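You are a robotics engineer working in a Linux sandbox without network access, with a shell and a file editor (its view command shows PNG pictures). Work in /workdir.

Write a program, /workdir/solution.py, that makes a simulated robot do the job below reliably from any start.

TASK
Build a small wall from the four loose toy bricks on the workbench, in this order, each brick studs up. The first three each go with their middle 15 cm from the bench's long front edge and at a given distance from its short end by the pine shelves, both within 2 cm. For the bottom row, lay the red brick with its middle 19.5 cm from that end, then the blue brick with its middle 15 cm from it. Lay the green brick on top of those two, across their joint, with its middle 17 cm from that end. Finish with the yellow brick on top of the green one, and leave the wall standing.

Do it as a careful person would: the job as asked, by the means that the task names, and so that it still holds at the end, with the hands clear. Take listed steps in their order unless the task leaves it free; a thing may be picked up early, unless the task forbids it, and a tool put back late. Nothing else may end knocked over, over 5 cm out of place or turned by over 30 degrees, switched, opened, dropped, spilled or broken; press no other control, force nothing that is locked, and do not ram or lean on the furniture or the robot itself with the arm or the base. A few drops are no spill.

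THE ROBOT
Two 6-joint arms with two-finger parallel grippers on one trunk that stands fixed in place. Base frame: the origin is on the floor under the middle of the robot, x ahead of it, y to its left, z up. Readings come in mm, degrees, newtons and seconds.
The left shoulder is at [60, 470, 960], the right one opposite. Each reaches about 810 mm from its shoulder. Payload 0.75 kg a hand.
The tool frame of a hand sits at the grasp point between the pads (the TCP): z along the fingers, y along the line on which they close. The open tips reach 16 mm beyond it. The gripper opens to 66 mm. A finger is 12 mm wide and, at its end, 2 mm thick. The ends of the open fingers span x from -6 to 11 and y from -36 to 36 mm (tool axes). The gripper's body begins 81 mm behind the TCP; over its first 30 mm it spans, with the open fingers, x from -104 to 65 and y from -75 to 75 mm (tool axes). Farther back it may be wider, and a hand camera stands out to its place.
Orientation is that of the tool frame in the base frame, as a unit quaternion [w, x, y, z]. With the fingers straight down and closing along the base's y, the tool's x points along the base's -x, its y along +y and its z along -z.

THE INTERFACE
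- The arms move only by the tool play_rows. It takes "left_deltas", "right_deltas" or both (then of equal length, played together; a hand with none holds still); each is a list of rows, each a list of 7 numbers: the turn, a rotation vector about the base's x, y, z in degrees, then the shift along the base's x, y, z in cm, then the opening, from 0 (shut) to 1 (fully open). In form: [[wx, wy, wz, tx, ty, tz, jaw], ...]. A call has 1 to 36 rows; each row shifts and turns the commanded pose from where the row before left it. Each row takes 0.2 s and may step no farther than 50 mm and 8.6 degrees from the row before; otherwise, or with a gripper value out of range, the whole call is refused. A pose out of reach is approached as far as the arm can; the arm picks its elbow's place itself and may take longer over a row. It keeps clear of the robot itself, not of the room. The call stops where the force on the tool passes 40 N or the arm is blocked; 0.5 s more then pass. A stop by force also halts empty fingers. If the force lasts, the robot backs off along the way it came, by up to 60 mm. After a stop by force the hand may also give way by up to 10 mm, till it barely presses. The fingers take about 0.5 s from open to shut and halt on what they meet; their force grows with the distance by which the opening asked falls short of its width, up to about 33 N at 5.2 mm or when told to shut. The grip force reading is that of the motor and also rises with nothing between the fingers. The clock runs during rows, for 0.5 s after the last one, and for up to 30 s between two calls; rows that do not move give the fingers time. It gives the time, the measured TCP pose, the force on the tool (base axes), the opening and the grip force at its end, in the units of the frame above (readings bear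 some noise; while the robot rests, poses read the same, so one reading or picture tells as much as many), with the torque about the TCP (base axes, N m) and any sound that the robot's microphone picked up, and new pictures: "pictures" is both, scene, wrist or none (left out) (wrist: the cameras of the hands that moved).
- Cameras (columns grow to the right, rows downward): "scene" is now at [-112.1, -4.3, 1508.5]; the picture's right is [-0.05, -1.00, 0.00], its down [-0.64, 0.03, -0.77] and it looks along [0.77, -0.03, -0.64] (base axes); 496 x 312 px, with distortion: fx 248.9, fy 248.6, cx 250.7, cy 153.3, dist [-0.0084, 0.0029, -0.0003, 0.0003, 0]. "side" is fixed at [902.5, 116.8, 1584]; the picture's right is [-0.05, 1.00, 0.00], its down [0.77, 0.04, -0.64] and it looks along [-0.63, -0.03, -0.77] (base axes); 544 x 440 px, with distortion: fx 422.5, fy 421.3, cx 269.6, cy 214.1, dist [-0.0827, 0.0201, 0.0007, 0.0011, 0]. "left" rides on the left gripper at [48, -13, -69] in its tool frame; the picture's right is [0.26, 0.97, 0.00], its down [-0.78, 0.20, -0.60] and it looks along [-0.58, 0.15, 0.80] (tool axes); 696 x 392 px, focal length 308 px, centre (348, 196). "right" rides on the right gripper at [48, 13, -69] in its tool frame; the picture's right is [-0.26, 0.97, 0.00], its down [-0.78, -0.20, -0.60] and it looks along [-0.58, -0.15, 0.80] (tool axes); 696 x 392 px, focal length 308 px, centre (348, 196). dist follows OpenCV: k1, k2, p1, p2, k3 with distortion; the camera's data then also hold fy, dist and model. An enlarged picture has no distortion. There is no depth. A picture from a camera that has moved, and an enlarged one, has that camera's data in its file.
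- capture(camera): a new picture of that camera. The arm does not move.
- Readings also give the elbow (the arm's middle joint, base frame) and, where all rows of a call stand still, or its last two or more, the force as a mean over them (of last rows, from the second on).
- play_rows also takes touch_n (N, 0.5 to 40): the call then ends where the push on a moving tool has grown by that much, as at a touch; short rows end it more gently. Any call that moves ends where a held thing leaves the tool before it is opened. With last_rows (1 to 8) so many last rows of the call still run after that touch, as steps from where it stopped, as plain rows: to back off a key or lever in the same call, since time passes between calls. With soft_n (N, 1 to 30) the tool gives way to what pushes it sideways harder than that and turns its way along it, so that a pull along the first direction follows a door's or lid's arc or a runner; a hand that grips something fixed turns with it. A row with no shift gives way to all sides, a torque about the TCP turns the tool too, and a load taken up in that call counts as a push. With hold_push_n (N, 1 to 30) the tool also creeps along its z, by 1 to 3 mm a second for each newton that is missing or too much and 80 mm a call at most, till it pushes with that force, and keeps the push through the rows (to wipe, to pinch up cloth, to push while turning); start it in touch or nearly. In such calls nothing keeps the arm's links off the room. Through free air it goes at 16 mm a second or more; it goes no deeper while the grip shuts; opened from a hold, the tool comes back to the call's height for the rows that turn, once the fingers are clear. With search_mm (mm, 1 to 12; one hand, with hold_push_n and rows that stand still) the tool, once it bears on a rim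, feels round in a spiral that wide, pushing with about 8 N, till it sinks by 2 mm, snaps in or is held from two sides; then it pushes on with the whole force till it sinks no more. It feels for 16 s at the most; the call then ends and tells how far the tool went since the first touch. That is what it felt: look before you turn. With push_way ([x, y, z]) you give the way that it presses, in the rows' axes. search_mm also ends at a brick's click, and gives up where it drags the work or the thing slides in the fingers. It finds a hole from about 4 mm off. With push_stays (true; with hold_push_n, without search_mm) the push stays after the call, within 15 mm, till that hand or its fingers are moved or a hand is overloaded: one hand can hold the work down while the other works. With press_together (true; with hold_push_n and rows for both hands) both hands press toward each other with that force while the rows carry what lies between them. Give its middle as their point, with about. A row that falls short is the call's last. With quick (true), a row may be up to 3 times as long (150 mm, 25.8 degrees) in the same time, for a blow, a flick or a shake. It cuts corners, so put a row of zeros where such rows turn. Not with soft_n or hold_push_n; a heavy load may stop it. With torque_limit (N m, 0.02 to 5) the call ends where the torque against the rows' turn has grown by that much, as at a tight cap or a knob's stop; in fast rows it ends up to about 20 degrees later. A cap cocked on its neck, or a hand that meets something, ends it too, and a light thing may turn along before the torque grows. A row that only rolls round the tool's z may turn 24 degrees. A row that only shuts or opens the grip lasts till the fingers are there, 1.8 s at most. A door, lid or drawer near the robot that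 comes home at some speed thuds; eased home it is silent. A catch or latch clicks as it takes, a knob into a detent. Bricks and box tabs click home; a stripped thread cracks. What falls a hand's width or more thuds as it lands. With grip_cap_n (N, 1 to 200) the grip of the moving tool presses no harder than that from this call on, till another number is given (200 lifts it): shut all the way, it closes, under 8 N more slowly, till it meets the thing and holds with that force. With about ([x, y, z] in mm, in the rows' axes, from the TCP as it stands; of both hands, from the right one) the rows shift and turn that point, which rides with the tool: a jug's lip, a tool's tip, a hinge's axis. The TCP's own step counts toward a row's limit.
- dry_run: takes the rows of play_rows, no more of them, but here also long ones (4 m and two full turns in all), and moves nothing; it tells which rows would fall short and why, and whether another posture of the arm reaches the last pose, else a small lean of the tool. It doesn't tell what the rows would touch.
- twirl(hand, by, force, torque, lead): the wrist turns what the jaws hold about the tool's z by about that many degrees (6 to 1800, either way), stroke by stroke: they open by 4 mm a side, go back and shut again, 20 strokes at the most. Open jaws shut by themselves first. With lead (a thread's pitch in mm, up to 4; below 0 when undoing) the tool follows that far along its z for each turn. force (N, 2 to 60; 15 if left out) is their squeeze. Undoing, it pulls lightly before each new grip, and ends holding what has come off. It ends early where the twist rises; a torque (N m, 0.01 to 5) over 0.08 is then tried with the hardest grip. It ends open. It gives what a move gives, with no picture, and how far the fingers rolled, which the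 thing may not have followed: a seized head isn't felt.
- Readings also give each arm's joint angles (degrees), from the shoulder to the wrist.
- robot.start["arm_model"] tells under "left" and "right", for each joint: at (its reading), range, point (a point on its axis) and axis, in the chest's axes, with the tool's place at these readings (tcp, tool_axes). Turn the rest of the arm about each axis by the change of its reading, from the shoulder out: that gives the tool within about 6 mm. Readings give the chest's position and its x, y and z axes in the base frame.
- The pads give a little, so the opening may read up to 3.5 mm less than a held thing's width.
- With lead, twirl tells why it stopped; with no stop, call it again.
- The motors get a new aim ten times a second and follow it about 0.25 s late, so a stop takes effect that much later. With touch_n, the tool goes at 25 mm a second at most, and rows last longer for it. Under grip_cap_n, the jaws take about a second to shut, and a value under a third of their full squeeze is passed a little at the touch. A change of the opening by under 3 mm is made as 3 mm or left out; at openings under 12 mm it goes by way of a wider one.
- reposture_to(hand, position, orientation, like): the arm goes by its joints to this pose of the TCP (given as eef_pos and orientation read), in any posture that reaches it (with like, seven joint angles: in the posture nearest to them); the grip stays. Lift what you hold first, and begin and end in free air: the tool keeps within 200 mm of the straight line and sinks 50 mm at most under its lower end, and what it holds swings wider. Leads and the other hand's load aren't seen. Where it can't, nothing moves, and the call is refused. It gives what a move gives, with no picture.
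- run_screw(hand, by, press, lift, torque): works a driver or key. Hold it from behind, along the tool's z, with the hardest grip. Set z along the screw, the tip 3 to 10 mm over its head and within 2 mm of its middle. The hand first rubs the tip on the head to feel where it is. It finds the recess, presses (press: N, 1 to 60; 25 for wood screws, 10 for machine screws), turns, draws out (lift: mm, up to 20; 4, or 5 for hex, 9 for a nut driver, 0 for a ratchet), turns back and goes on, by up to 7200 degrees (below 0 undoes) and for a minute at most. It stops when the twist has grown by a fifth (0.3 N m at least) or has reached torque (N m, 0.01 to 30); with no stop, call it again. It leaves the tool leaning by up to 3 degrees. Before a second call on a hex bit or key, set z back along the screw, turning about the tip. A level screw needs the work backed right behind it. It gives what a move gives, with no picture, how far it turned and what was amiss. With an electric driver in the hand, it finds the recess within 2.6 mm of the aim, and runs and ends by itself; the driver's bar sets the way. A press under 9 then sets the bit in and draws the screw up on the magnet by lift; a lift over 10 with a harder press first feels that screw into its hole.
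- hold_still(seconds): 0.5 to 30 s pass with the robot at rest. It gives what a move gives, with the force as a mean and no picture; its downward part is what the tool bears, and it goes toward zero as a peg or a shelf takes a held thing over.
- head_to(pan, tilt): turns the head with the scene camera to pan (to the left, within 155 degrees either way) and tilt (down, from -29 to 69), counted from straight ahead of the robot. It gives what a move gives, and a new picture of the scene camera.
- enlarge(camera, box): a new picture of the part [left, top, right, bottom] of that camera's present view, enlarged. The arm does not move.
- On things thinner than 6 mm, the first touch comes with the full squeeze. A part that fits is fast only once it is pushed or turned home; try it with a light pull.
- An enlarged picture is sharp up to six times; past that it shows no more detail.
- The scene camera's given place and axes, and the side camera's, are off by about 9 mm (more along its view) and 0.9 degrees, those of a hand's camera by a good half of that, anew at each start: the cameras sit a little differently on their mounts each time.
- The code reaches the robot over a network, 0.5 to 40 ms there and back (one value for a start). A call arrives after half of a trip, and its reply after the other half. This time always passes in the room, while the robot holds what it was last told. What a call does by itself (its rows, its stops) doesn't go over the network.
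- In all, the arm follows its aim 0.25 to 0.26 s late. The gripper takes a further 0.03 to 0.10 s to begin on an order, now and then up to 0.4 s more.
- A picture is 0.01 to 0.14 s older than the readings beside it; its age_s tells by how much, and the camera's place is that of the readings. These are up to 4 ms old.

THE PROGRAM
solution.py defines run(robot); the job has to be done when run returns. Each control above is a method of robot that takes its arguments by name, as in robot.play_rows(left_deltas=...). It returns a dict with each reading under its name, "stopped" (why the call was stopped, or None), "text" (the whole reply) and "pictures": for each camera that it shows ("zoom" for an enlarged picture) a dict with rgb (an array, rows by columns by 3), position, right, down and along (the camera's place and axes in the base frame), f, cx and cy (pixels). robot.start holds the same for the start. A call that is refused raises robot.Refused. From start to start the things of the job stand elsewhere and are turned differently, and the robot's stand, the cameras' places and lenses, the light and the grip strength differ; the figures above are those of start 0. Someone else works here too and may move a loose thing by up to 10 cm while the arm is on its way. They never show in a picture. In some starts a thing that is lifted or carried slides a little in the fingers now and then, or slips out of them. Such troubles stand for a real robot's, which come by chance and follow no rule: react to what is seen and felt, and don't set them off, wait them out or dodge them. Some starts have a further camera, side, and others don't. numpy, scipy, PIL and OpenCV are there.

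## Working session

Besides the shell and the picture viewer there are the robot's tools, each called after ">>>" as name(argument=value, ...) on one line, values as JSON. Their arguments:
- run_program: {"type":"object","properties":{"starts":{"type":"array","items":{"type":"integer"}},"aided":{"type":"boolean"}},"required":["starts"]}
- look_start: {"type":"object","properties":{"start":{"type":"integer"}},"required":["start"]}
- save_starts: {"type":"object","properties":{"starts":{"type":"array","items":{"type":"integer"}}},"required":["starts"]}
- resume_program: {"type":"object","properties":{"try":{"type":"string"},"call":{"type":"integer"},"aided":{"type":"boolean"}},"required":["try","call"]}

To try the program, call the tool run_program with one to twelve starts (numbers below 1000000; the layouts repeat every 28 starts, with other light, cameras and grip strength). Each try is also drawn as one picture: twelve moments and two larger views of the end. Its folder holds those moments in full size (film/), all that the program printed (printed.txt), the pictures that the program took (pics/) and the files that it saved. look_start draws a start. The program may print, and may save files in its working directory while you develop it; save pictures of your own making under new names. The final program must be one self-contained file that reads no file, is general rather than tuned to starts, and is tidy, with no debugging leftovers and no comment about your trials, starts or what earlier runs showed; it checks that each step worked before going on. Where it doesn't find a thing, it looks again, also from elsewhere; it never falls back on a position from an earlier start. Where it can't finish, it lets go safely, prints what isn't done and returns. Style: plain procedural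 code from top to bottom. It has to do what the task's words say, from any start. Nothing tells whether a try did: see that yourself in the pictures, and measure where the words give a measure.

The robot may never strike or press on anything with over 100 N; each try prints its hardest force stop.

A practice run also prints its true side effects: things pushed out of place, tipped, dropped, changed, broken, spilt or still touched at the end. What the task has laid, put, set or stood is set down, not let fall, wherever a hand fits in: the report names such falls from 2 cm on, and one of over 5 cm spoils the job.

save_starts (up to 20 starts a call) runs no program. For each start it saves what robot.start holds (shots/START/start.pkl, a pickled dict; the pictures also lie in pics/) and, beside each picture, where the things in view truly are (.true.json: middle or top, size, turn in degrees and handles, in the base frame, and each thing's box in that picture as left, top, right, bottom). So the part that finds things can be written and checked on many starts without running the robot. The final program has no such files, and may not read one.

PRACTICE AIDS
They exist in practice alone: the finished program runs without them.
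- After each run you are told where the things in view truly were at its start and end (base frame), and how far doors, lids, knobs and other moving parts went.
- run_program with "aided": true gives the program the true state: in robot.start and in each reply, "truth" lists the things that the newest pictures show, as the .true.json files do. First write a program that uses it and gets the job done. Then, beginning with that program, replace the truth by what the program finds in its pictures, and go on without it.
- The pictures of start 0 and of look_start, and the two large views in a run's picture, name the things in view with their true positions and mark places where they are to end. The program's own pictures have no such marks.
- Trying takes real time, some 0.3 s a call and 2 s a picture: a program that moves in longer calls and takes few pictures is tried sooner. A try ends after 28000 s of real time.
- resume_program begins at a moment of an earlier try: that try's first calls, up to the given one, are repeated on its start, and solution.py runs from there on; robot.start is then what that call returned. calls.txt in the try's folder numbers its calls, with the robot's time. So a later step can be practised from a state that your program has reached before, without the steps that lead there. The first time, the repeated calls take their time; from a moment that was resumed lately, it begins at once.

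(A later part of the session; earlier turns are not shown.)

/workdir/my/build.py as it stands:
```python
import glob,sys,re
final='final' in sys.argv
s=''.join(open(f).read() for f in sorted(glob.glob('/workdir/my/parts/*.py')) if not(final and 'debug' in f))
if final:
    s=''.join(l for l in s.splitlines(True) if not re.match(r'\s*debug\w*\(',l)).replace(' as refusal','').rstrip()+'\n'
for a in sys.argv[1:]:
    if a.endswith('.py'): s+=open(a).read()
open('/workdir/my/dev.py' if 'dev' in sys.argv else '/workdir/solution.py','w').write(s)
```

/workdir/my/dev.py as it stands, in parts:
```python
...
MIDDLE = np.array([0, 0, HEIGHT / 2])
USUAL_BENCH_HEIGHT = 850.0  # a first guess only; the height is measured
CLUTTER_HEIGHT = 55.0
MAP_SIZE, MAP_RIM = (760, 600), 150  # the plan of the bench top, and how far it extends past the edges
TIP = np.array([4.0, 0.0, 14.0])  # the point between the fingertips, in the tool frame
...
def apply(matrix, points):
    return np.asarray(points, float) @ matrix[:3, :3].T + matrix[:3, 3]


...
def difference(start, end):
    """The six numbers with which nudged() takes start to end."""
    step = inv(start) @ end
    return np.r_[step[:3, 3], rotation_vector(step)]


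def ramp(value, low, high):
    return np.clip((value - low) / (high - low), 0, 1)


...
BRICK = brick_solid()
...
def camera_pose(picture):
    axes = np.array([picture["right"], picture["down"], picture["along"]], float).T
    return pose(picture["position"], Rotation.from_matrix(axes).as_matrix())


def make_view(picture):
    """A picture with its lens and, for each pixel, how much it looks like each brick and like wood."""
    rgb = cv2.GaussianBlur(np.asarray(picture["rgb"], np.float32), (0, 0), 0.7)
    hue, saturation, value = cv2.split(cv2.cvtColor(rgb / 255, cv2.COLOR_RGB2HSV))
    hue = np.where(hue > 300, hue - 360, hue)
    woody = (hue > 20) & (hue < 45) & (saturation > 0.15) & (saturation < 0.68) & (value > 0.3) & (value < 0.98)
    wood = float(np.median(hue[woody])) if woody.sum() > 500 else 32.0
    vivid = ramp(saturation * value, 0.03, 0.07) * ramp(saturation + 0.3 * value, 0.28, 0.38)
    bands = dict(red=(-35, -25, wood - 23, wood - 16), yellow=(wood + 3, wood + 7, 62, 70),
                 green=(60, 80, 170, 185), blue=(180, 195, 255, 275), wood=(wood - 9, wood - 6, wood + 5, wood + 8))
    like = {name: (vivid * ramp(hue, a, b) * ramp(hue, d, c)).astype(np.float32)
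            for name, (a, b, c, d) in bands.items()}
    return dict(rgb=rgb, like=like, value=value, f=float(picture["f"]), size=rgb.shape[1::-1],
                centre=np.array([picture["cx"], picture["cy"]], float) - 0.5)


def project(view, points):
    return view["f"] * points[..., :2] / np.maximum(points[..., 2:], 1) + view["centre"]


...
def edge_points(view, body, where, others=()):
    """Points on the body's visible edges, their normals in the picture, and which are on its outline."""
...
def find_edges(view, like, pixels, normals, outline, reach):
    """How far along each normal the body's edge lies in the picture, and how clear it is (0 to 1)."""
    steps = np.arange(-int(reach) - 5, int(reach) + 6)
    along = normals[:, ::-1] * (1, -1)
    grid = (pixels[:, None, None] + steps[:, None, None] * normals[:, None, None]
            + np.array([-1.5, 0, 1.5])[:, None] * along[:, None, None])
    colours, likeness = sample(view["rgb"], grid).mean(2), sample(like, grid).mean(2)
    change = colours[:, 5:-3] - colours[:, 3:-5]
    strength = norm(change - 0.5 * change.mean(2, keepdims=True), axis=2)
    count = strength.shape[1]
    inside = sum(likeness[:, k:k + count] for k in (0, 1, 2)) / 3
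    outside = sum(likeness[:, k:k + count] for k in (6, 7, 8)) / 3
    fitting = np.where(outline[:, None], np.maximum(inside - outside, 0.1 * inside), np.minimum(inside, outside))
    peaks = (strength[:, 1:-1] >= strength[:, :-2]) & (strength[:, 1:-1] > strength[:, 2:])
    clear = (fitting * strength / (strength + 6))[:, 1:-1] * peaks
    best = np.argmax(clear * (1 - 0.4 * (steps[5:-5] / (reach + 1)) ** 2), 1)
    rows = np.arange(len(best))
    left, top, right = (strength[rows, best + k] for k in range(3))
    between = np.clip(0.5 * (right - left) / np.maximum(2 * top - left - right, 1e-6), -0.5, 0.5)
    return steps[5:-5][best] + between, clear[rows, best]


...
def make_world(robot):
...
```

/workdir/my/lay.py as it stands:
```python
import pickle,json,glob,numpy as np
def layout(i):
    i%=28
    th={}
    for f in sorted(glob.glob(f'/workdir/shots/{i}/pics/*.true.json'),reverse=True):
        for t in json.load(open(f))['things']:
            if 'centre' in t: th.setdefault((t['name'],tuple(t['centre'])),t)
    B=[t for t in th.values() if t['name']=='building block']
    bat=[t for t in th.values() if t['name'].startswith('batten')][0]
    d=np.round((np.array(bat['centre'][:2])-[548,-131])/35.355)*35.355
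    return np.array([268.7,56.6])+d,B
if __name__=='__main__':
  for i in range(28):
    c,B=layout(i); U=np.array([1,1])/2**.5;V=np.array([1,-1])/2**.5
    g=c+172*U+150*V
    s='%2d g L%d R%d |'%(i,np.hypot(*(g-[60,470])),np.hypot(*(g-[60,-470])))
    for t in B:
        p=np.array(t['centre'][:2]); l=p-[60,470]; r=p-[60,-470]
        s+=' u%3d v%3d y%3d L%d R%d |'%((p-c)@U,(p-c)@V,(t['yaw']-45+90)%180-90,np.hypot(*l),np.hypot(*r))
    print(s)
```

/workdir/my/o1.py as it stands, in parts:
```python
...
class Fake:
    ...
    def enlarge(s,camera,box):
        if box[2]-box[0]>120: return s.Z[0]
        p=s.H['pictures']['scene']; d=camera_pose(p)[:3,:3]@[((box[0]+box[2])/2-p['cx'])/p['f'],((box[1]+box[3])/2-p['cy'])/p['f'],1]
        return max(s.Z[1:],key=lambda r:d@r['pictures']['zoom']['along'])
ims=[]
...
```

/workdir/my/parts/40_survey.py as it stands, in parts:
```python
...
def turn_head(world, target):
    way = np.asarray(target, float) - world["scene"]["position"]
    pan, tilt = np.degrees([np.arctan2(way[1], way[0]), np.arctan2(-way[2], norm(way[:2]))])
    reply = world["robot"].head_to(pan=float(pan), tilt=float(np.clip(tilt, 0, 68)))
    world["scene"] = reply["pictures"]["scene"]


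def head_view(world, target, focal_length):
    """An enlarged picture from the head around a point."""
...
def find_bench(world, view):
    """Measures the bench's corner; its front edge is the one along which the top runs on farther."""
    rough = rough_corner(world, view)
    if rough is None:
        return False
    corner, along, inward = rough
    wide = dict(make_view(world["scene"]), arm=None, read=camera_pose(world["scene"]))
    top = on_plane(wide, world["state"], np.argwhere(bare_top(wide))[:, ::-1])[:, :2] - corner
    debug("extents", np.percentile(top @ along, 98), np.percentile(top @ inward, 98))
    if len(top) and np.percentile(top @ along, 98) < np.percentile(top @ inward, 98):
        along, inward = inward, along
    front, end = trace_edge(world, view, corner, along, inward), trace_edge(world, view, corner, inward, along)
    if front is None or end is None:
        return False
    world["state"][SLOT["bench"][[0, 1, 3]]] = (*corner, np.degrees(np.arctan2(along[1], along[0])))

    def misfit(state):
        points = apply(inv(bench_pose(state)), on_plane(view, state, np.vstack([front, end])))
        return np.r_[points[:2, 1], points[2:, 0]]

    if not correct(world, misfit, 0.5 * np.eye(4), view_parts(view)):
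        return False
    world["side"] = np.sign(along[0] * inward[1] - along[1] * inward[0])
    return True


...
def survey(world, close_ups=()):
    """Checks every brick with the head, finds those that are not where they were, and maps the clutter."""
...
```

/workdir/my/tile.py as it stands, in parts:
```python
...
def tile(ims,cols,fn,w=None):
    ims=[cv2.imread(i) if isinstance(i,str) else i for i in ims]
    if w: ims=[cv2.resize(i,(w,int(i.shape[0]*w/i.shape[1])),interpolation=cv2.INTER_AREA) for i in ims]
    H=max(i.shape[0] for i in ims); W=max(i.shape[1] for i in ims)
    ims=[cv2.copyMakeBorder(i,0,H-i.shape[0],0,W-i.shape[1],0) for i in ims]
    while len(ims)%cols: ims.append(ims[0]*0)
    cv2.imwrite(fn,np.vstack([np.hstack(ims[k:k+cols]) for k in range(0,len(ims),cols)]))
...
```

```bash
cd /workdir && cat > /tmp/a.py <<'E'
import sys,json,glob; sys.path.insert(0,'my'); from lay import *
for f in glob.glob('shots/0/pics/*.true.json'):
    j=json.load(open(f))
    print({k:v for k,v in j.items() if k!='things'})
    for t in j['things']:
        if 'bench' in t['name'] or 'centre' not in t: print(t)
U=np.array([1,1])/2**.5;V=np.array([1,-1])/2**.5
m=[];mu=[]
for i in range(28):
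    c,B=layout(i)
    for t in B:
        p=np.array(t['centre'][:2])-c; a=np.radians(t['yaw']-45)
        m.append((round(p@V-20*abs(np.sin(a))-10*abs(np.cos(a))),round(p@V),i)); mu.append(round(p@U-20*abs(np.cos(a))-10*abs(np.sin(a))))
print(sorted(m)[:16]); print(sorted(mu)[:8])
E
python3 /tmp/a.py | cut -c1-400
cat > my/o2.py <<'E'
exec(open('my/o1.py').read().split('ims=[]')[0])
ims=[]
for s in (0,1,10):
    F=Fake(pickle.load(open(f'runs/006_start{s}/log.pkl','rb')))
    ims+=[r['pictures']['zoom']['rgb'][:,:,::-1] for r in F.Z[1:5]]
tile(ims,4,'my/t1.png',330)
E
rm -f my/t1.png; python3 my/o2.py 0
```

```text
{'time_s': 0.0}
{'time_s': 0.0}
{'time_s': 0.0}
{'time_s': 0.0}
[(-15, 8, 0), (-14, 5, 2), (-12, 9, 7), (-10, 11, 10), (-8, 11, 1), (-8, 14, 7), (-7, 15, 25), (-3, 11, 3), (-2, 19, 12), (2, 16, 19), (5, 21, 18), (5, 27, 11), (6, 28, 13), (7, 22, 14), (8, 24, 26), (11, 21, 14)]
[18, 19, 24, 25, 27, 30, 33, 34]
```

View /workdir/my/t1.png

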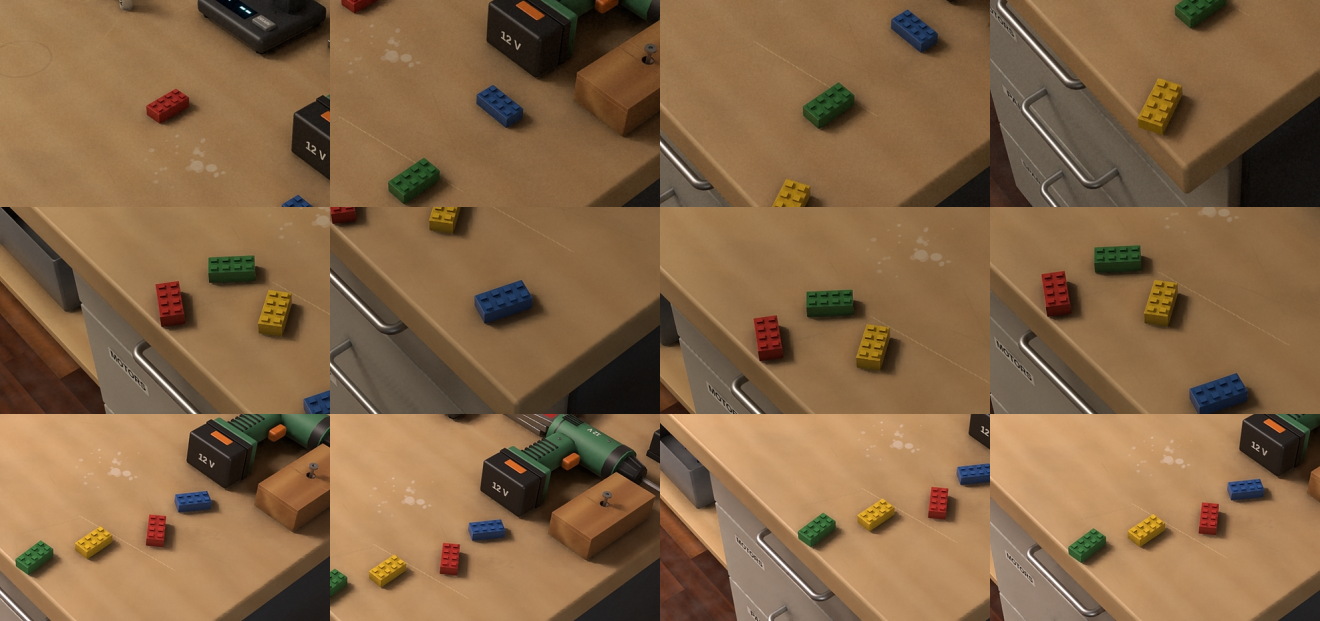

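```bash
cd /workdir && ls start0 start0/pics pics; python3 -c "
import json
j=json.load(open('shots/0/pics/000_side.true.json'))
for t in j['things']:
    if 'block' in t['name']: print(t)
"; python3 -c "
import cv2
a=cv2.imread('start0/pics/000_side.png'); print(a.shape)"
```

```text
pics:

start0:
pics

start0/pics:
000_left.json
000_left.png
000_right.json
000_right.png
000_scene.json
000_scene.png
000_side.json
000_side.png
{'name': 'building block', 'centre': [652.0, 140.0, 867.0], 'size': [40.0, 20.0, 14.0], 'yaw': 139.0, 'tilt': 0, 'foot_top_z': [860.0, 874.0], 'box': [274, 348, 298, 374]}
{'name': 'building block', 'centre': [508.0, -1.0, 867.0], 'size': [40.0, 20.0, 14.0], 'yaw': 44.0, 'tilt': 0, 'foot_top_z': [860.0, 874.0], 'box': [206, 274, 227, 296]}
{'name': 'building block', 'centre': [414.0, 66.0, 867.0], 'size': [40.0, 20.0, 14.0], 'yaw': 137.0, 'tilt': 0, 'foot_top_z': [860.0, 874.0], 'box': [244, 238, 264, 257]}
{'name': 'building block', 'centre': [311.0, 88.0, 867.0], 'size': [40.0, 20.0, 14.0], 'yaw': -16.0, 'tilt': 0, 'foot_top_z': [860.0, 874.0], 'box': [260, 201, 275, 219]}
(440, 544, 3)
```

View /workdir/start0/pics/000_side.png

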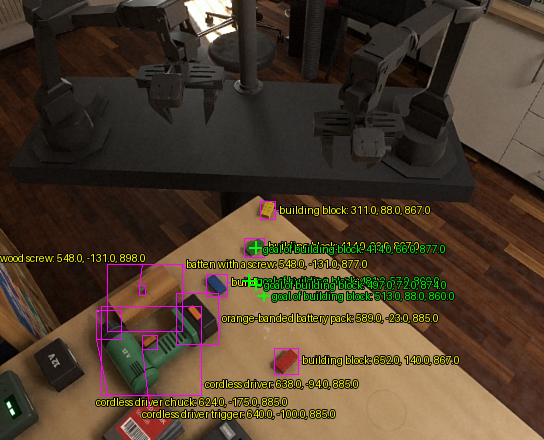

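```bash
cd /workdir && cat > my/o2.py <<'E'
exec(open('my/o1.py').read().split('ims=[]')[0])
ims=[]
_fb=fit_brick
def fit_brick(view,colour,guess,doubt,others=(),**k):
    fit=_fb(view,colour,guess,doubt,others,**k)
    if fit is None or fit['share']<.8 or fit['count']<25:
        im=cv2.resize(view['rgb'][:,:,::-1].astype(np.uint8),None,fx=2,fy=2); c=(2*project(view,apply(guess,MIDDLE))).astype(int)
        for w,col in ((guess,(0,255,255)),(fit and fit['pose'],(255,255,255))):
            if w is None: continue
            p,n,o=edge_points(view,BRICK,w,others)
            for x in project(view,apply(w,p[o])): cv2.circle(im,(int(2*x[0]+.5),int(2*x[1]+.5)),1,col,-1)
        ims.append(cv2.getRectSubPix(im,(200,200),c.tolist())); print(colour,fit and fit['share'],fit and difference(guess,fit['pose']))
    return fit
for s in (0,1,5,8):
    w=make_world(Fake(pickle.load(open(f'runs/006_start{s}/log.pkl','rb'))))
    turn_head(w,(480,50,850)); find_bench(w,head_view(w,(480,50,850),480)); survey(w)
tile(ims,6,'my/t1.png')
E
rm -f my/t1.png; python3 my/o2.py -1
```

```text
red 1.0 [-1.7  1.5  1.5  0.8 -0.4  5.6]
red 1.0 [-11.3   0.3  12.2  -0.3  -1.2  -0.3]
blue 0.765625 [ 2.4  4.5  6.1 -0.3  0.7 -1.8]
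blue 0.7727272727272727 [ 2.2  4.5  6.1  0.3 -0.8  0.5]
yellow 0.96 [-0.8 -1.6  0.8 -0.8 -0.1 -5.8]
yellow 0.96 [-1.2 -0.3  1.3 -0.  -0.1 -0. ]
```

View /workdir/my/t1.png

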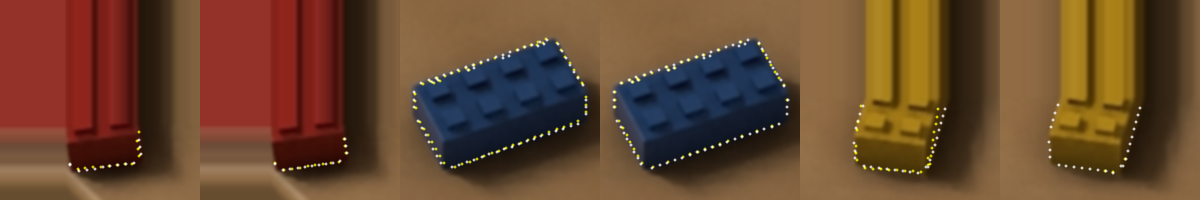

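```bash
cd /workdir && cat > /tmp/e.py <<'E'
import sys; sys.path.insert(0,'/workdir/my'); from ed import *
sub("clear = (fitting * strength / (strength + 6))[:, 1:-1] * peaks","clear = (fitting * strength / (strength + 1 + 0.04 * colours[:, 4:-4].mean(2)))[:, 1:-1] * peaks")
sub("ramp(saturation * value, 0.03, 0.07)","ramp(saturation * value, 0.02, 0.055)")
sub("return np.r_[points[:2, 1], points[2:, 0]]","return np.r_[side * points[:2, 1] + ROUNDING, points[2:, 0]]")
sub('''    world["side"] = np.sign(along[0] * inward[1] - along[1] * inward[0])
''','''    world["side"] = side
''')
sub('''np.degrees(np.arctan2(along[1], along[0])))

''','''np.degrees(np.arctan2(along[1], along[0])))
    side = np.sign(along[0] * inward[1] - along[1] * inward[0])

''')
sub("CLUTTER_HEIGHT = 55.0\n","ROUNDING = 6.0  # the top's front edge is rounded: it turns dark this far beyond where the flat ends\nCLUTTER_HEIGHT = 55.0\n")
E
python3 /tmp/e.py; python3 my/build.py dev
python3 - <<'E'
s=open('/workdir/my/o1.py').read()
s=s.replace("return max(s.Z[1:],key=lambda r:d@r['pictures']['zoom']['along'])","""def mid(z): e=camera_pose(z)[:3,:3]@[(248-z['cx'])/z['f'],(156-z['cy'])/z['f'],1]; return e/norm(e)
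        return max(s.Z[1:],key=lambda r:d@mid(r['pictures']['zoom']))""")
open('/workdir/my/o1.py','w').write(s)
E
rm -f my/t1.png; python3 my/o1.py 2 | grep -v extents | sed 's/\[.head., .bench.//' | cut -c1-170
```

```text
    surprise ] 0.1 [-2.7 -4.8 -0.7  1.6]
True [268.7  56.6]
    fit red (1.0, 46)
    surprise , 'red'] 0.4 [ 3.4  4.2  4.4  0.5  0.5 -0. ]
    fit blue (0.98, 53)
    surprise , 'blue'] 0.5 [-1.9  1.9  2.8 -0.7 -0.1 -0. ]
    fit green (1.0, 52)
    surprise , 'green'] 0.1 [ 0.8  0.9  1.4  0.2  0.  -0. ]
    fit yellow (0.98, 57)
    surprise , 'yellow'] 0.1 [ 0.8  0.4  1.4 -0.3  0.1  0. ]
survey 5 bench [266.   59.6 856.9  45. ] r [332.3 218.2  -0. ] -86/0 b [128.2 216.2   0. ] -1/0 g [110.4 101.8   0. ] -88/0 y [52.2 13.5  0. ] -61/0
[[330.0, 212.0], [128.0, 210.0], [109.0, 96.0], [52.0, 8.0]]
    surprise ] 0.0 [-4.  -5.3 -0.3  0.9]
True [304.1  21.2]
    fit red (0.98, 50)
    surprise , 'red'] 0.2 [-16.4   0.   16.5  -0.4  -0.1  -0. ]
    fit blue (0.8, 53)
    surprise , 'blue'] 0.1 [ 0.2  0.4  0.6 -0.2 -0.2 -0. ]
    fit green (1.0, 66)
    surprise , 'green'] 0.2 [-0.2  5.6  5.4  0.1 -0.2  0. ]
    fit yellow (0.96, 52)
    surprise , 'yellow'] 0.3 [ 0.9  0.2 -1.  -0.5 -0.3 -0. ]
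survey 10 bench [303.9  18.8 866.7  45.6] r [245.4  16.1  -0. ] -29/0 b [73.9 47.7 -0. ] 73/0 g [245.2  81.4   0. ] 53/0 y [179.3  76.6  -0. ] -51/0
[[245.0, 11.0], [74.0, 42.0], [245.0, 76.0], [179.0, 71.0]]
    surprise ] 0.1 [-2.5  0.8  0.6 -2.1]
True [304.1  21.2]
    fit red (0.98, 51)
    surprise , 'red'] 0.7 [ 1.4  5.6  5.6 -0.6 -0.8 -0. ]
    fit blue (0.92, 46)
    surprise , 'blue'] 0.6 [-0.5  0.8  0.9 -0.8  0.3  0. ]
    fit green (0.9, 37)
    surprise , 'green'] 0.3 [-8.6  4.2  7.9 -0.2 -0.1 -0. ]
    fit yellow (0.98, 61)
    surprise , 'yellow'] 0.3 [-0.2  0.9  1.1  0.1 -0.6  0. ]
survey 15 bench [289.8  31.6 856.5  43.8] r [247.2  92.5  -0. ] 70/0 b [127.6 222.7  -0. ] 9/0 g [353.4 140.5   0. ] -5/0 y [136.   62.4   0. ] 40/0
[[245.0, 87.0], [127.0, 217.0], [350.0, 135.0], [135.0, 57.0]]
    surprise ] 0.1 [-5.2 -5.8 -0.  -0.2]
True [268.7  56.6]
    fit red (1.0, 48)
    surprise , 'red'] 0.4 [ 1.2  2.9  2.5 -0.7 -0.2 -0. ]
    fit blue (1.0, 69)
    surprise , 'blue'] 0.3 [ 0.2  4.9  5.3 -0.3  0.2  0. ]
    fit green (1.0, 62)
    surprise , 'green'] 0.1 [ 0.   0.1  0.1 -0.2 -0.4 -0. ]
    fit yellow (0.91, 51)
    surprise , 'yellow'] 1.2 [-2.5 -2.4 -3.8 -0.4  1.   0. ]
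survey 20 bench [281.5  71.9 851.9  45.4] r [343.9 231.2  -0. ] 78/0 b [ 45.9 233.5   0. ] 41/0 g [160.5  52.3   0. ] 85/0 y [200.9  69.2  -0. ] -74/0
[[342.0, 225.0], [46.0, 227.0], [160.0, 47.0], [200.0, 64.0]]
    surprise ] 0.2 [-6.8 -5.9 -0.   0.1]
True [339.4 -14.1]
    fit red (1.0, 36)
    surprise , 'red'] 0.0 [ 4.8  0.1 -4.8  0.  -0.1  0. ]
    fit blue (1.0, 40)
    surprise , 'blue'] 0.8 [-0.6 -1.6 -1.5  0.  -1.3 -0. ]
    fit green (1.0, 42)
    surprise , 'green'] 0.3 [ 0.   0.   0.   0.6  0.3 -0. ]
    fit yellow (1.0, 42)
    surprise , 'yellow'] 0.0 [ 0.1  0.1  0.1 -0.   0.1  0. ]
survey 25 bench [332.4  -1.8 846.2  44.8] r [134.5 150.7   0. ] -47/0 b [142.3 218.7  -0. ] 60/0 g [190.3  16.6   0. ] -82/0 y [165.9  82.7   0. ] -87/0
[[134.0, 145.0], [142.0, 212.0], [189.0, 11.0], [165.0, 77.0]]
```

View /workdir/my/t1.png

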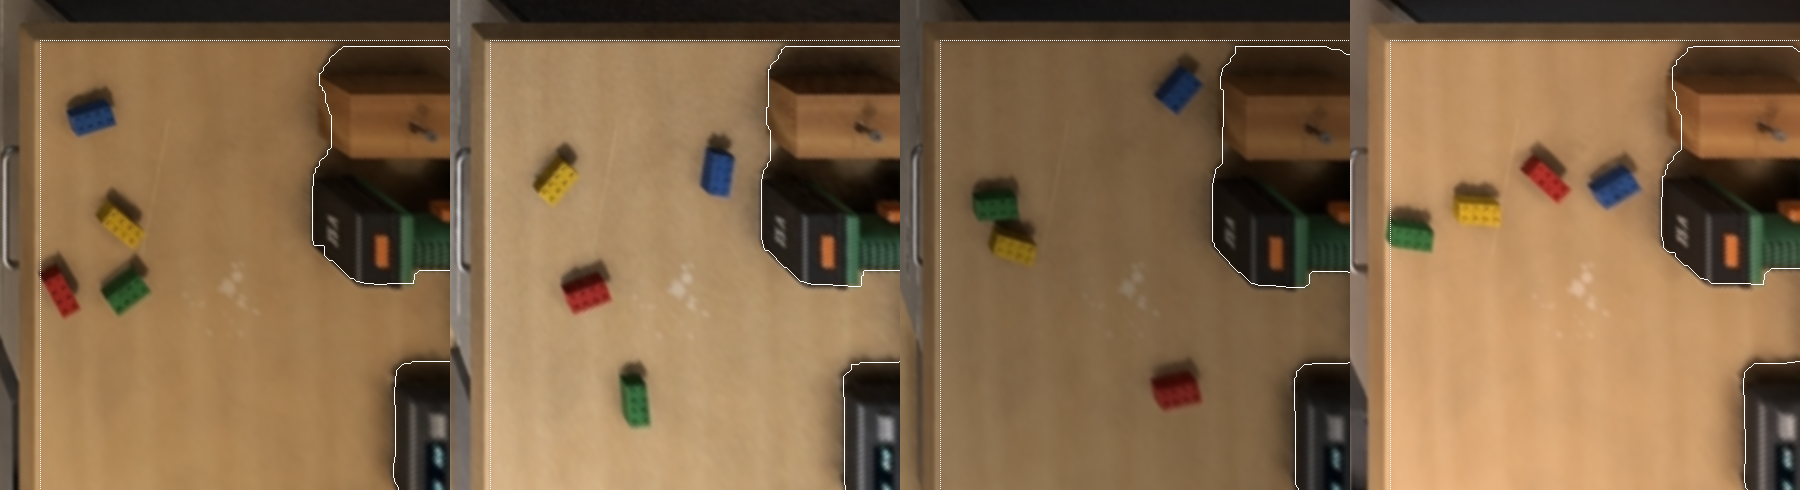

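```bash
cd /workdir && python3 my/build.py && python3 my/lay.py
```

```text
 0 g L590 R695 | u330 v212 y-86 L677 R850 | u128 v209 y -1 L650 R648 | u109 v 96 y-88 L537 R642 | u 52 v  7 y-61 L457 R611 |
 1 g L640 R692 | u245 v 10 y-29 L510 R782 | u 74 v 41 y 73 L536 R608 | u245 v 75 y 53 L574 R771 | u179 v 70 y-51 L561 R707 |
 2 g L640 R692 | u365 v 72 y 29 L604 R891 | u 83 v118 y 54 L611 R605 | u177 v  5 y-33 L496 R717 | u163 v 89 y 20 L580 R688 |
 3 g L590 R695 | u284 v178 y-73 L634 R805 | u 74 v 69 y-62 L514 R614 | u269 v 10 y 12 L467 R818 | u158 v 59 y 41 L499 R698 |
 4 g L640 R692 | u345 v133 y-66 L655 R866 | u105 v 99 y-46 L590 R630 | u148 v 48 y-16 L538 R680 | u 73 v 43 y-14 L538 R607 |
 5 g L640 R692 | u245 v 87 y 70 L585 R770 | u127 v216 y  9 L706 R648 | u349 v135 y -5 L657 R870 | u134 v 57 y 40 L547 R665 |
 6 g L640 R692 | u279 v198 y 24 L701 R800 | u 62 v176 y-66 L671 R581 | u379 v 36 y-61 L576 R910 | u117 v 70 y-62 L560 R646 |
 7 g L594 R745 | u261 v 23 y -6 L492 R855 | u 43 v118 y  0 L560 R622 | u173 v 14 y 64 L460 R773 | u 45 v  9 y 81 L451 R652 |
 8 g L590 R695 | u342 v225 y 77 L694 R861 | u 46 v226 y 41 L674 R566 | u159 v 47 y 85 L487 R702 | u199 v 63 y-74 L506 R737 |
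 9 g L640 R692 | u285 v142 y 10 L648 R806 | u 41 v186 y 33 L683 R561 | u231 v 71 y-47 L568 R758 | u111 v 43 y  4 L534 R644 |
10 g L690 R692 | u134 v145 y-47 L685 R654 | u141 v212 y 60 L752 R667 | u189 v 10 y-82 L552 R718 | u165 v 77 y-87 L617 R686 |
11 g L640 R692 | u168 v209 y 21 L699 R688 | u 82 v237 y 25 L729 R605 | u378 v 27 y-63 L567 R910 | u186 v 65 y 29 L556 R714 |
12 g L590 R695 | u322 v168 y-56 L633 R844 | u 83 v117 y 31 L560 R613 | u370 v106 y -8 L591 R898 | u 49 v 19 y 82 L468 R605 |
13 g L640 R692 | u301 v128 y 30 L638 R822 | u148 v220 y-49 L710 R669 | u206 v 50 y-45 L543 R737 | u122 v 28 y 56 L518 R659 |
14 g L644 R742 | u321 v168 y 69 L696 R891 | u 66 v 22 y-16 L512 R654 | u342 v 82 y-57 L623 R917 | u133 v 21 y  1 L512 R720 |
15 g L590 R695 | u255 v103 y 37 L554 R785 | u124 v206 y-46 L646 R645 | u180 v 59 y-37 L500 R719 | u118 v 81 y 60 L521 R654 |
16 g L690 R692 | u314 v 73 y 59 L636 R835 | u 88 v231 y-75 L773 R618 | u349 v138 y 46 L708 R869 | u 66 v103 y  3 L648 R587 |
17 g L640 R692 | u341 v 85 y-52 L608 R865 | u151 v211 y 45 L701 R672 | u246 v 43 y 12 L542 R777 | u170 v 86 y 74 L576 R696 |
18 g L644 R742 | u197 v 20 y 19 L520 R783 | u125 v206 y -4 L697 R695 | u352 v 48 y-67 L597 R930 | u 48 v118 y -4 L609 R620 |
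19 g L590 R695 | u301 v183 y -1 L642 R822 | u181 v 96 y-73 L537 R713 | u169 v 16 y-14 L456 R720 | u 40 v130 y 18 L579 R567 |
20 g L640 R692 | u221 v221 y 56 L715 R742 | u111 v210 y 67 L701 R632 | u221 v 63 y 11 L559 R750 | u 83 v 97 y 16 L590 R608 |
21 g L590 R695 | u170 v 84 y-27 L525 R704 | u 52 v144 y 27 L592 R577 | u139 v 40 y -6 L480 R684 | u 71 v 83 y  4 L528 R607 |
22 g L694 R742 | u181 v211 y-11 L756 R756 | u 92 v191 y -2 L731 R665 | u318 v 71 y-28 L650 R889 | u121 v 83 y 27 L624 R692 |
23 g L640 R692 | u252 v118 y-85 L617 R774 | u141 v229 y-88 L719 R664 | u310 v 99 y  1 L612 R834 | u103 v 35 y-28 L527 R638 |
24 g L640 R692 | u139 v114 y-81 L604 R662 | u 81 v125 y -3 L618 R603 | u296 v 56 y -3 L567 R825 | u 95 v 36 y  6 L528 R630 |
25 g L640 R692 | u288 v 34 y-37 L543 R820 | u 74 v102 y 17 L596 R598 | u251 v 94 y-14 L594 R775 | u168 v 14 y 53 L505 R707 |
26 g L640 R692 | u231 v201 y -7 L696 R751 | u168 v234 y 14 L724 R691 | u277 v 51 y-84 L557 R807 | u176 v 24 y 20 L515 R712 |
27 g L590 R695 | u342 v165 y 24 L636 R864 | u105 v196 y -6 L637 R625 | u259 v139 y 35 L591 R783 | u190 v102 y 17 L544 R721 |
```

>>> run_program(starts=[5])

```text
start 5: the program ran to its end; ended at 217 s after 184 calls; force stops 0; side effects: none; picture: runs/007_start5/film.png
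truly, at the start (base frame, mm): building block middle [539.0, 133.0, 867.0], turned 115.0 degrees; building block middle [547.0, -42.0, 867.0], turned 54.0 degrees; building block middle [647.0, 173.0, 867.0], turned -140.0 degrees; building block middle [440.0, 76.0, 867.0], turned 85.0 degrees; wood screw middle [583.0, -166.0, 898.0], slid to 0.0 (shut 0.0, open 15.0); batten with a screw middle [583.0, -166.0, 877.0], turned -135.0 degrees; orange-banded battery pack middle [624.0, -58.0, 885.0], turned -135.0 degrees; cordless driver trigger middle [675.0, -135.0, 885.0], slid to -0.0 (shut 0.0, open 8.0); cordless driver chuck middle [659.0, -211.0, 885.0], turned to 0.0 degrees (shut 0.0, open 360.0)
truly, at the end (base frame, mm): building block middle [497.0, 106.0, 867.0], turned 45.0 degrees; bare front strip of the workbench top [1131.0, 679.0, 860.0], turned -135.0 degrees; building block middle [462.0, 71.0, 867.0], turned 44.0 degrees; building block middle [481.0, 89.0, 881.0], turned -135.0 degrees; building block middle [481.0, 88.0, 895.0], turned 45.0 degrees; wood screw middle [583.0, -166.0, 898.0], slid to 0.0 (shut 0.0, open 15.0); batten with a screw middle [583.0, -166.0, 877.0], turned -135.0 degrees; cordless driver chuck middle [659.0, -211.0, 885.0], turned to 0.0 degrees (shut 0.0, open 360.0); orange-banded battery pack middle [624.0, -58.0, 885.0], turned -135.0 degrees; cordless driver trigger middle [675.0, -135.0, 885.0], slid to -0.0 (shut 0.0, open 8.0)
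truly, parts that move: wood screw slides from 0 (shut) to 15 (open) mm: 0 at the start, 0 to 0 on the way, 0 at the end; cordless driver trigger slides from 0 (shut) to 8 (open) mm: -0 at the start, -0 to -0 on the way, -0 at the end; cordless driver chuck turns from 0 (shut) to 360 (open) degrees: 0 at the start, 0 to 0 on the way, 0 at the end; bench drawer marked drivers slides from 0 (shut) to 464 (open) mm: 0 at the start, 0 to 0 on the way, 0 at the end; battery charger drain key slides from 0 (shut) to 3 (open) mm: -0 at the start, -0 to -0 on the way, -0 at the end; battery tester test key slides from 0 (shut) to 3 (open) mm: -0 at the start, -0 to -0 on the way, -0 at the end
laid ['red', 'blue', 'green', 'yellow']
```

```bash
cd /workdir && grep -E '^[01]' runs/007_start5/dbg.txt | grep -v ' view ' | cut -c3-190 | head -90
```

```text
  0.0 extents 645.9153510694445 2052.896185802354
  0.0 survey 5 bench [238.2  89.2 855.3  43.1] r [247.7 163.2  -0. ] 70/0 b [128.5 293.6  -0. ] 9/0 g [354.1 210.1   0. ] -5/0 y [135.7 134.1   0. ] 40/0
  0.0 PLAN 0 yellow left size 40.0 tilt 15 cost 2.5 ([380.0, 120.0, 0.0], 28)
 12.1 mount left [-6.9  5.5  5.  -0.  -0.1 -0.3]
 15.0 survey 8 bench [241.8  76.2 857.6  42.8] r [246.  163.2  -0. ] 70/0 b [128.1 293.6  -0. ] 9/0 g [352.1 210.4   0. ] -5/0 y [134.6 134.1   0. ] 40/0
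 15.0 PLAN 0 yellow left size 40.0 tilt 15 cost 2.5 ([350.0, 120.0, 0.0], -2)
 22.3    settle [ 0.7 -3.3  2.8 -0.6 -0.5 -0.3] [-5.8  5.4  3. ]
 23.4    settle [-3.   2.6 -3.5  0.4  0.5  0. ] [-1.3  1.6 -4.8]
 24.4    settle [-0.8  2.4 -0.5  0.4  0.   0.3] [ 9.1 -9.3 -3.8]
 25.5    settle [ 0.5 -0.9  1.2 -0.2 -0.3 -0.3] [ 16.  -17.1  -3.6]
 25.5   pick 18 [ 0.5 -0.7  1.1 -0.1 -0.3 -0.3]
 27.3    settle [ 0.1  0.4  0.7  0.1 -0.1  0.1] [ 3.1 -2.8  6.1]
 27.3   pick 0 [ 0.2  0.1  0.6  0.1 -0.2  0.1]
 29.1   gripped 38.8
 29.1    grip change [ 0.5 -0.1  0.3 -0.6 -0.6  0.3] width 38.8
 31.1    grip change [-0.1  0.1  0.1  0.2  0.2 -0.3] width 38.8
 36.5    grip change [ 0.   0.  -0.1  0.8 -0.   0.1] width 38.8
 36.5   lay 14 [ 0.6  1.5  1.6 -0.5 -0.6 -0.4]
 36.5    grip change [ 0.  0.  0.  0. -0.  0.] width 38.8
 36.5   lay 3 [ 0.6  1.4 -9.5 -0.5 -0.6 -0.4]
 38.5    settle [-0.   0.1  2.6 -0.3 -0.1  0. ] [ 9.2 -5.   8.8]
 39.7    settle [ 0.1  0.1  2.4 -0.  -0.2  0. ] [19.3 -9.2 -4.3]
 40.8    settle [-0.8 -2.   0.8 -0.5  0.1 -0.1] [21.3 -9.4 -4.7]
 41.7    settle [-0.5 -1.8  0.7 -0.4  0.  -0.2] [18.3 -8.4 -4.7]
 42.6    settle [ 1.8  1.4 -0.3  0.1 -0.1  0.3] [21.9 -7.7 -2.6]
 42.6    grip change [ 0.  -0.1 -0.  -0.1 -0.1  0.1] width 38.8
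 42.6   lay 3 [ 1.6  1.3 -0.6  0.1  0.   0.1]
 44.0    settle [-0.7 -0.4  0.4 -0.2  0.1  0.4] [-23.1   8.9  -0.6]
 44.0    grip change [ 0.  -0.1 -0.1 -0.1 -0.   0. ] width 38.8
 44.0   lay 3 [-0.8 -0.5  0.5 -0.1  0.2  0.4]
 45.4    down 1.5 behind 0.1 [ 3.6 -1.9  6.3]
 46.3    down 3.0 behind 1.4 [-12.1   4.6   5.5]
 47.2    down 4.5 behind 2.7 [ 7.3 -0.8  9.7]
 47.2   down at [ 1.8 -0.5  0.7 -0.2 -0.3 -0.4]
 55.9 survey 20 bench [238.8  72.1 858.7  43.2] r [244.7 162.8   0. ] 71/0 b [127.5 293.2  -0. ] 9/0 g [350.4 210.   -0. ] -5/0 y [355.9 121.7   0. ] -1/0
 55.9 PLAN 0 red left size 40.0 tilt 20 cost 0.2 wall
 63.2    settle [-0.6 -2.1  1.  -0.1 -0.2 -0.1] [ 5.  -4.7  6.3]
 64.4    settle [-2.3 -0.5 -0.7  0.1  0.1 -0.2] [-20.2  20.3  -2.9]
 65.5    settle [-0.3  1.3 -0.9 -0.1  0.  -0.1] [ 14.3 -12.1  -3.3]
 65.5   pick 18 [-0.3  1.2 -0.8 -0.   0.  -0.1]
 67.4    settle [ 0.8  0.2  1.4 -0.3 -0.   0.3] [ 3.5 -4.1  6.1]
 68.5    settle [ 2.   1.3  0.2  0.3 -0.6 -0.2] [ 0.7  0.  -6.3]
 69.5    settle [ 1.7  0.9  0.2  0.1 -0.5 -0.1] [ 6.3 -5.9 -4.1]
 70.4    settle [-0.6  0.  -0.  -0.   0.2 -0.1] [ 22.8 -21.3  -1.9]
 70.4   pick 0 [-0.5  0.3  0.   0.   0.2 -0.1]
 72.1   gripped 38.8
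 72.1    grip change [ 0.3 -0.1 -0.  -0.  -0.4  0.4] width 38.8
 74.0    grip change [-0.  -0.  -0.   0.   0.1 -0.1] width 38.8
 78.3    grip change [-0.1  0.2  0.1  0.5 -0.   0. ] width 38.8
 78.3   lay 14 [ 0.4 -1.8  2.2 -0.5 -0.4  0. ]
 78.3    grip change [-0.   0.  -0.   0.   0.1 -0.1] width 38.8
 78.3   lay 3 [ 0.8 -2.2 -8.6 -0.6 -0.6  0.1]
 80.0    settle [-0.9 -1.4 -0.9 -0.2 -0.  -0.1] [ 4.1 -1.9  5.7]
 80.9    settle [ 0.2 -0.7  0.3 -0.2 -0.2 -0.1] [0.7 1.  5.5]
 80.9    grip change [ 0.  -0.1 -0.1 -0.1 -0.   0.1] width 38.8
 80.9   lay 3 [ 0.3 -0.4  0.1 -0.2 -0.1 -0.2]
 82.0    down 1.5 behind -0.1 [ 3.7 -1.8  6.1]
 83.0    down 3.0 behind 0.4 [-6.5  3.9  4.2]
 84.1    down 4.5 behind 2.1 [10.3 -8.8 11.8]
 84.1   down at [ 0.  -1.5  0.5 -0.5 -0.2  0.2]
 92.0 survey 31 bench [238.8  71.6 858.2  43.3] r [196.6 151.6   0. ] 0/0 b [127.5 293.5  -0. ] 9/0 g [350.8 210.3  -0.1] -5/0 y [356.2 121.9   0. ] -1/0
 92.0 PLAN 1 blue right size 20.0 tilt 30 cost 4.1 wall
101.6 mount right [ 3.1 -4.1  2.6  0.3 -0.  -0.2]
106.4 survey 34 bench [240.8  73.3 862.1  43.5] r [196.4 150.9   0.1] -0/0 b [127.5 293.6  -0. ] 9/0 g [349.9 210.2  -0.1] -5/0 y [355.3 122.   -0. ] -1/0
106.4 PLAN 1 blue right size 20.0 tilt 30 cost 1.6 wall
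113.8    settle [-0.3  0.2  1.   0.   0.   0.1] [-20.2 -17.4  -1.8]
113.8   pick 18 [0.6 0.9 0.9 0.2 0.1 0.2]
115.6    settle [-0.9  0.8 -0.4  0.1  0.2  0.1] [1.3 2.2 4.9]
115.6   pick 0 [-0.2  0.9 -0.6  0.2  0.3  0.1]
117.2   gripped 18.8
117.2    grip change [ 0.9 -0.9 -0.5  0.6  0.2  0.4] width 18.8
119.1    grip change [ 0.1 -0.  -0.  -0.1  0.   0. ] width 18.8
123.3    grip change [ 0.1 -0.  -0.   0.1 -0.1 -0. ] width 18.8
123.3   lay 14 [ 0.3  1.4  0.1 -0.   0.2  0.3]
123.3    grip change [ 0. -0. -0. -0.  0. -0.] width 18.8
123.3   lay 3 [  0.3   1.6 -10.7   0.    0.2   0.3]
125.1    settle [ 0.1 -1.1 -1.2 -0.3  0.1 -0.1] [1.9 3.  5.8]
126.0    settle [-0.  -0.8  1.3 -0.1  0.  -0. ] [-4.9 -7.4  4. ]
126.0    grip change [-0.   0.   0.1 -0.  -0.1  0. ] width 18.8
126.0   lay 3 [ 1.2 -1.   1.3 -0.2  0.2  0. ]
127.3    settle [ 0.9 -0.1  3.2  0.   0.1  0. ] [-10.2 -13.4   0.1]
128.2    settle [ 0.8  0.7  3.2  0.1 -0.1  0.1] [-15.  -22.2  -0.4]
129.1    settle [-0.1 -0.3  0.1  0.  -0.2 -0. ] [-17.1 -25.3  -2.5]
129.1    grip change [ 0. -0. -0. -0.  0.  0.] width 18.8
129.1   lay 3 [ 0.3 -0.1  0.1  0.1 -0.2 -0. ]
130.3    down 1.5 behind -1.5 [-14.3 -20.3   0.5]
131.2    down 3.0 behind -0.1 [-16.7 -25.3  -0.3]
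132.4    down 4.5 behind 1.2 [ 3.8  5.7 -6.9]
133.5    down 6.0 behind 2.6 [-13.5 -21.4   0.9]
133.5   down at [-0.3 -0.7 -0.4  0.1  0.2  0. ]
```

View /workdir/runs/007_start5/film.png

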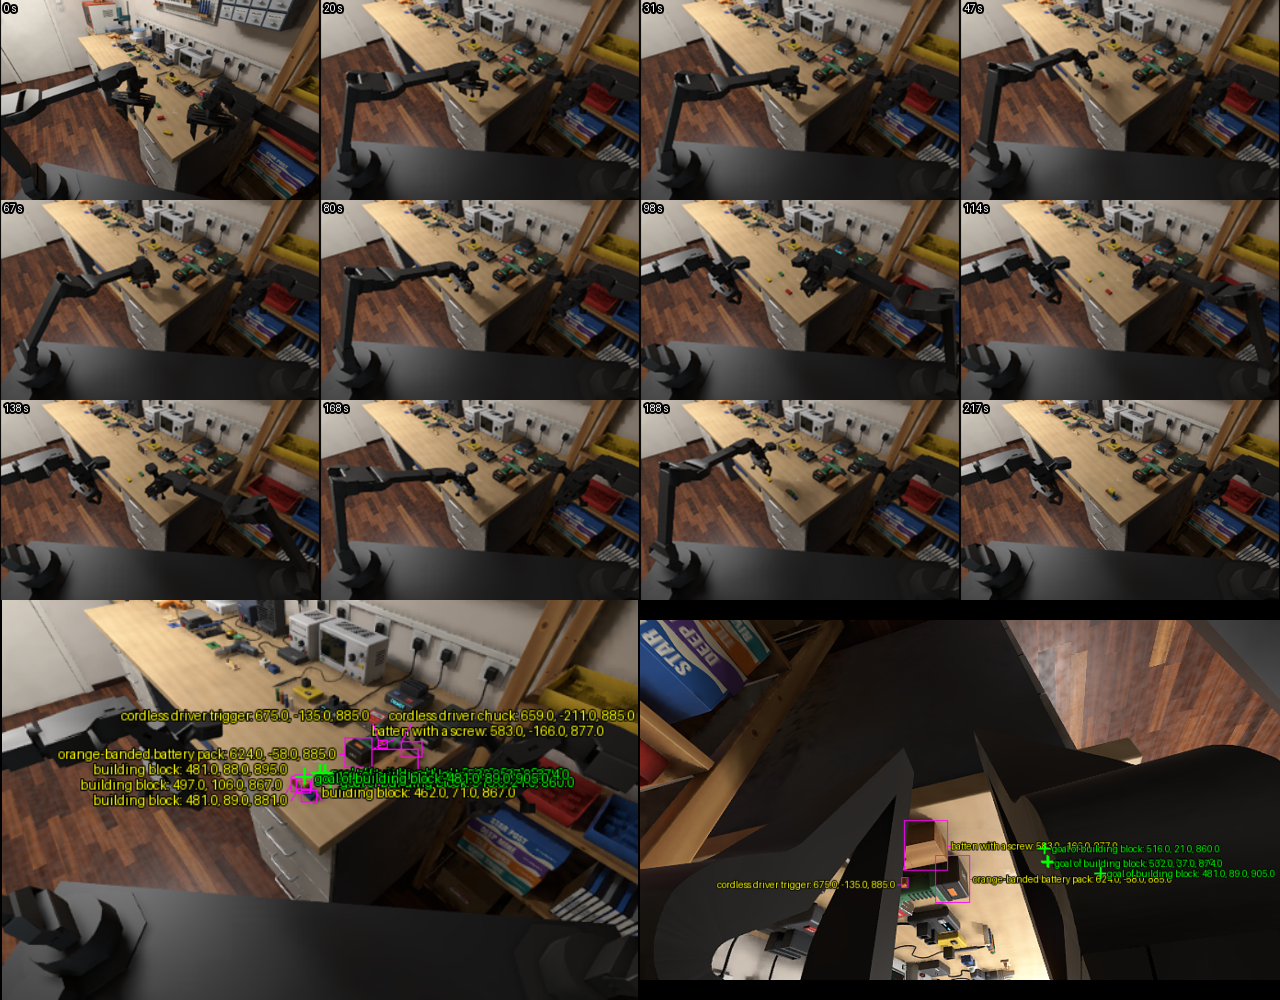

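```bash
cd /workdir && ls runs/007_start5/pics | head -14; cat runs/007_start5/pics/00[1-5]_zoom.json | head -c 700; echo; head -8 runs/007_start5/calls.txt | cut -c1-200; grep -E '^0' runs/007_start5/dbg.txt | tail -12 | cut -c1-200
```

```text
000_left.json
000_left.png
000_right.json
000_right.png
000_scene.json
000_scene.png
000_side.json
000_side.png
003_scene.json
003_scene.png
004_zoom.json
004_zoom.png
005_zoom.json
005_zoom.png
{"position": [-119.9, 4.8, 1495.3], "right": [0.0559, -0.9984, 0.0], "down": [-0.7425, -0.0415, -0.6686], "along": [0.6675, 0.0373, -0.7437], "f": 477.2, "cx": 254.4, "cy": 164.3, "age_s": 0.038}{"position": [-119.9, 4.8, 1495.3], "right": [0.0558, -0.9984, 0.0], "down": [-0.7425, -0.0415, -0.6685], "along": [0.6675, 0.0373, -0.7437], "f": 556.7, "cx": 305.9, "cy": 173.7, "age_s": 0.018}
1 1.4 s reposture_to
2 3.2 s reposture_to
3 4.3 s head_to
4 4.3 s enlarge
5 4.6 s enlarge
6 4.6 s enlarge
7 4.7 s enlarge
8 4.9 s enlarge
0 117.2   gripped 18.8
0 133.5   down at [-0.3 -0.7 -0.4  0.1  0.2  0. ]
0 143.8 survey 46 bench [244.7  73.1 860.4  44.1] r [196.  151.4   0.1] 0/0 b [147.1 151.9  -0. ] -0/0 g [349.8 209.9  -0.1] -5/0 y [355.  121.8   0. ] -1/0
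0 143.8 PLAN 2 green left size 40.0 tilt 30 cost 1.2 wall
0 157.7   gripped 38.8
0 174.8   down at [ 1.1  0.4  0.5 -0.1  0.4 -0.2]
0 183.0 survey 59 bench [244.5  73.4 860.7  44.1] r [196.2 151.8   0. ] 0/0 b [146.6 152.2   0. ] -0/0 g [172.9 151.4  14. ] 0/0 y [355.2 121.9   0. ] -1/0
0 183.0 PLAN 3 yellow left size 40.0 tilt 15 cost 0.0 wall
0 193.9   gripped 38.8
0 208.8   down at [-0.7 -2.6  0.5 -0.4 -0.2  0.7]
0 216.9 survey 72 bench [244.2  73.6 860.6  44. ] r [196.  152.2   0.1] 0/0 b [146.7 152.5  -0. ] -0/0 g [173.  151.8  14. ] 0/0 y [172.6 154.1  28. ] 1/0
0 216.9 cpu 22
```

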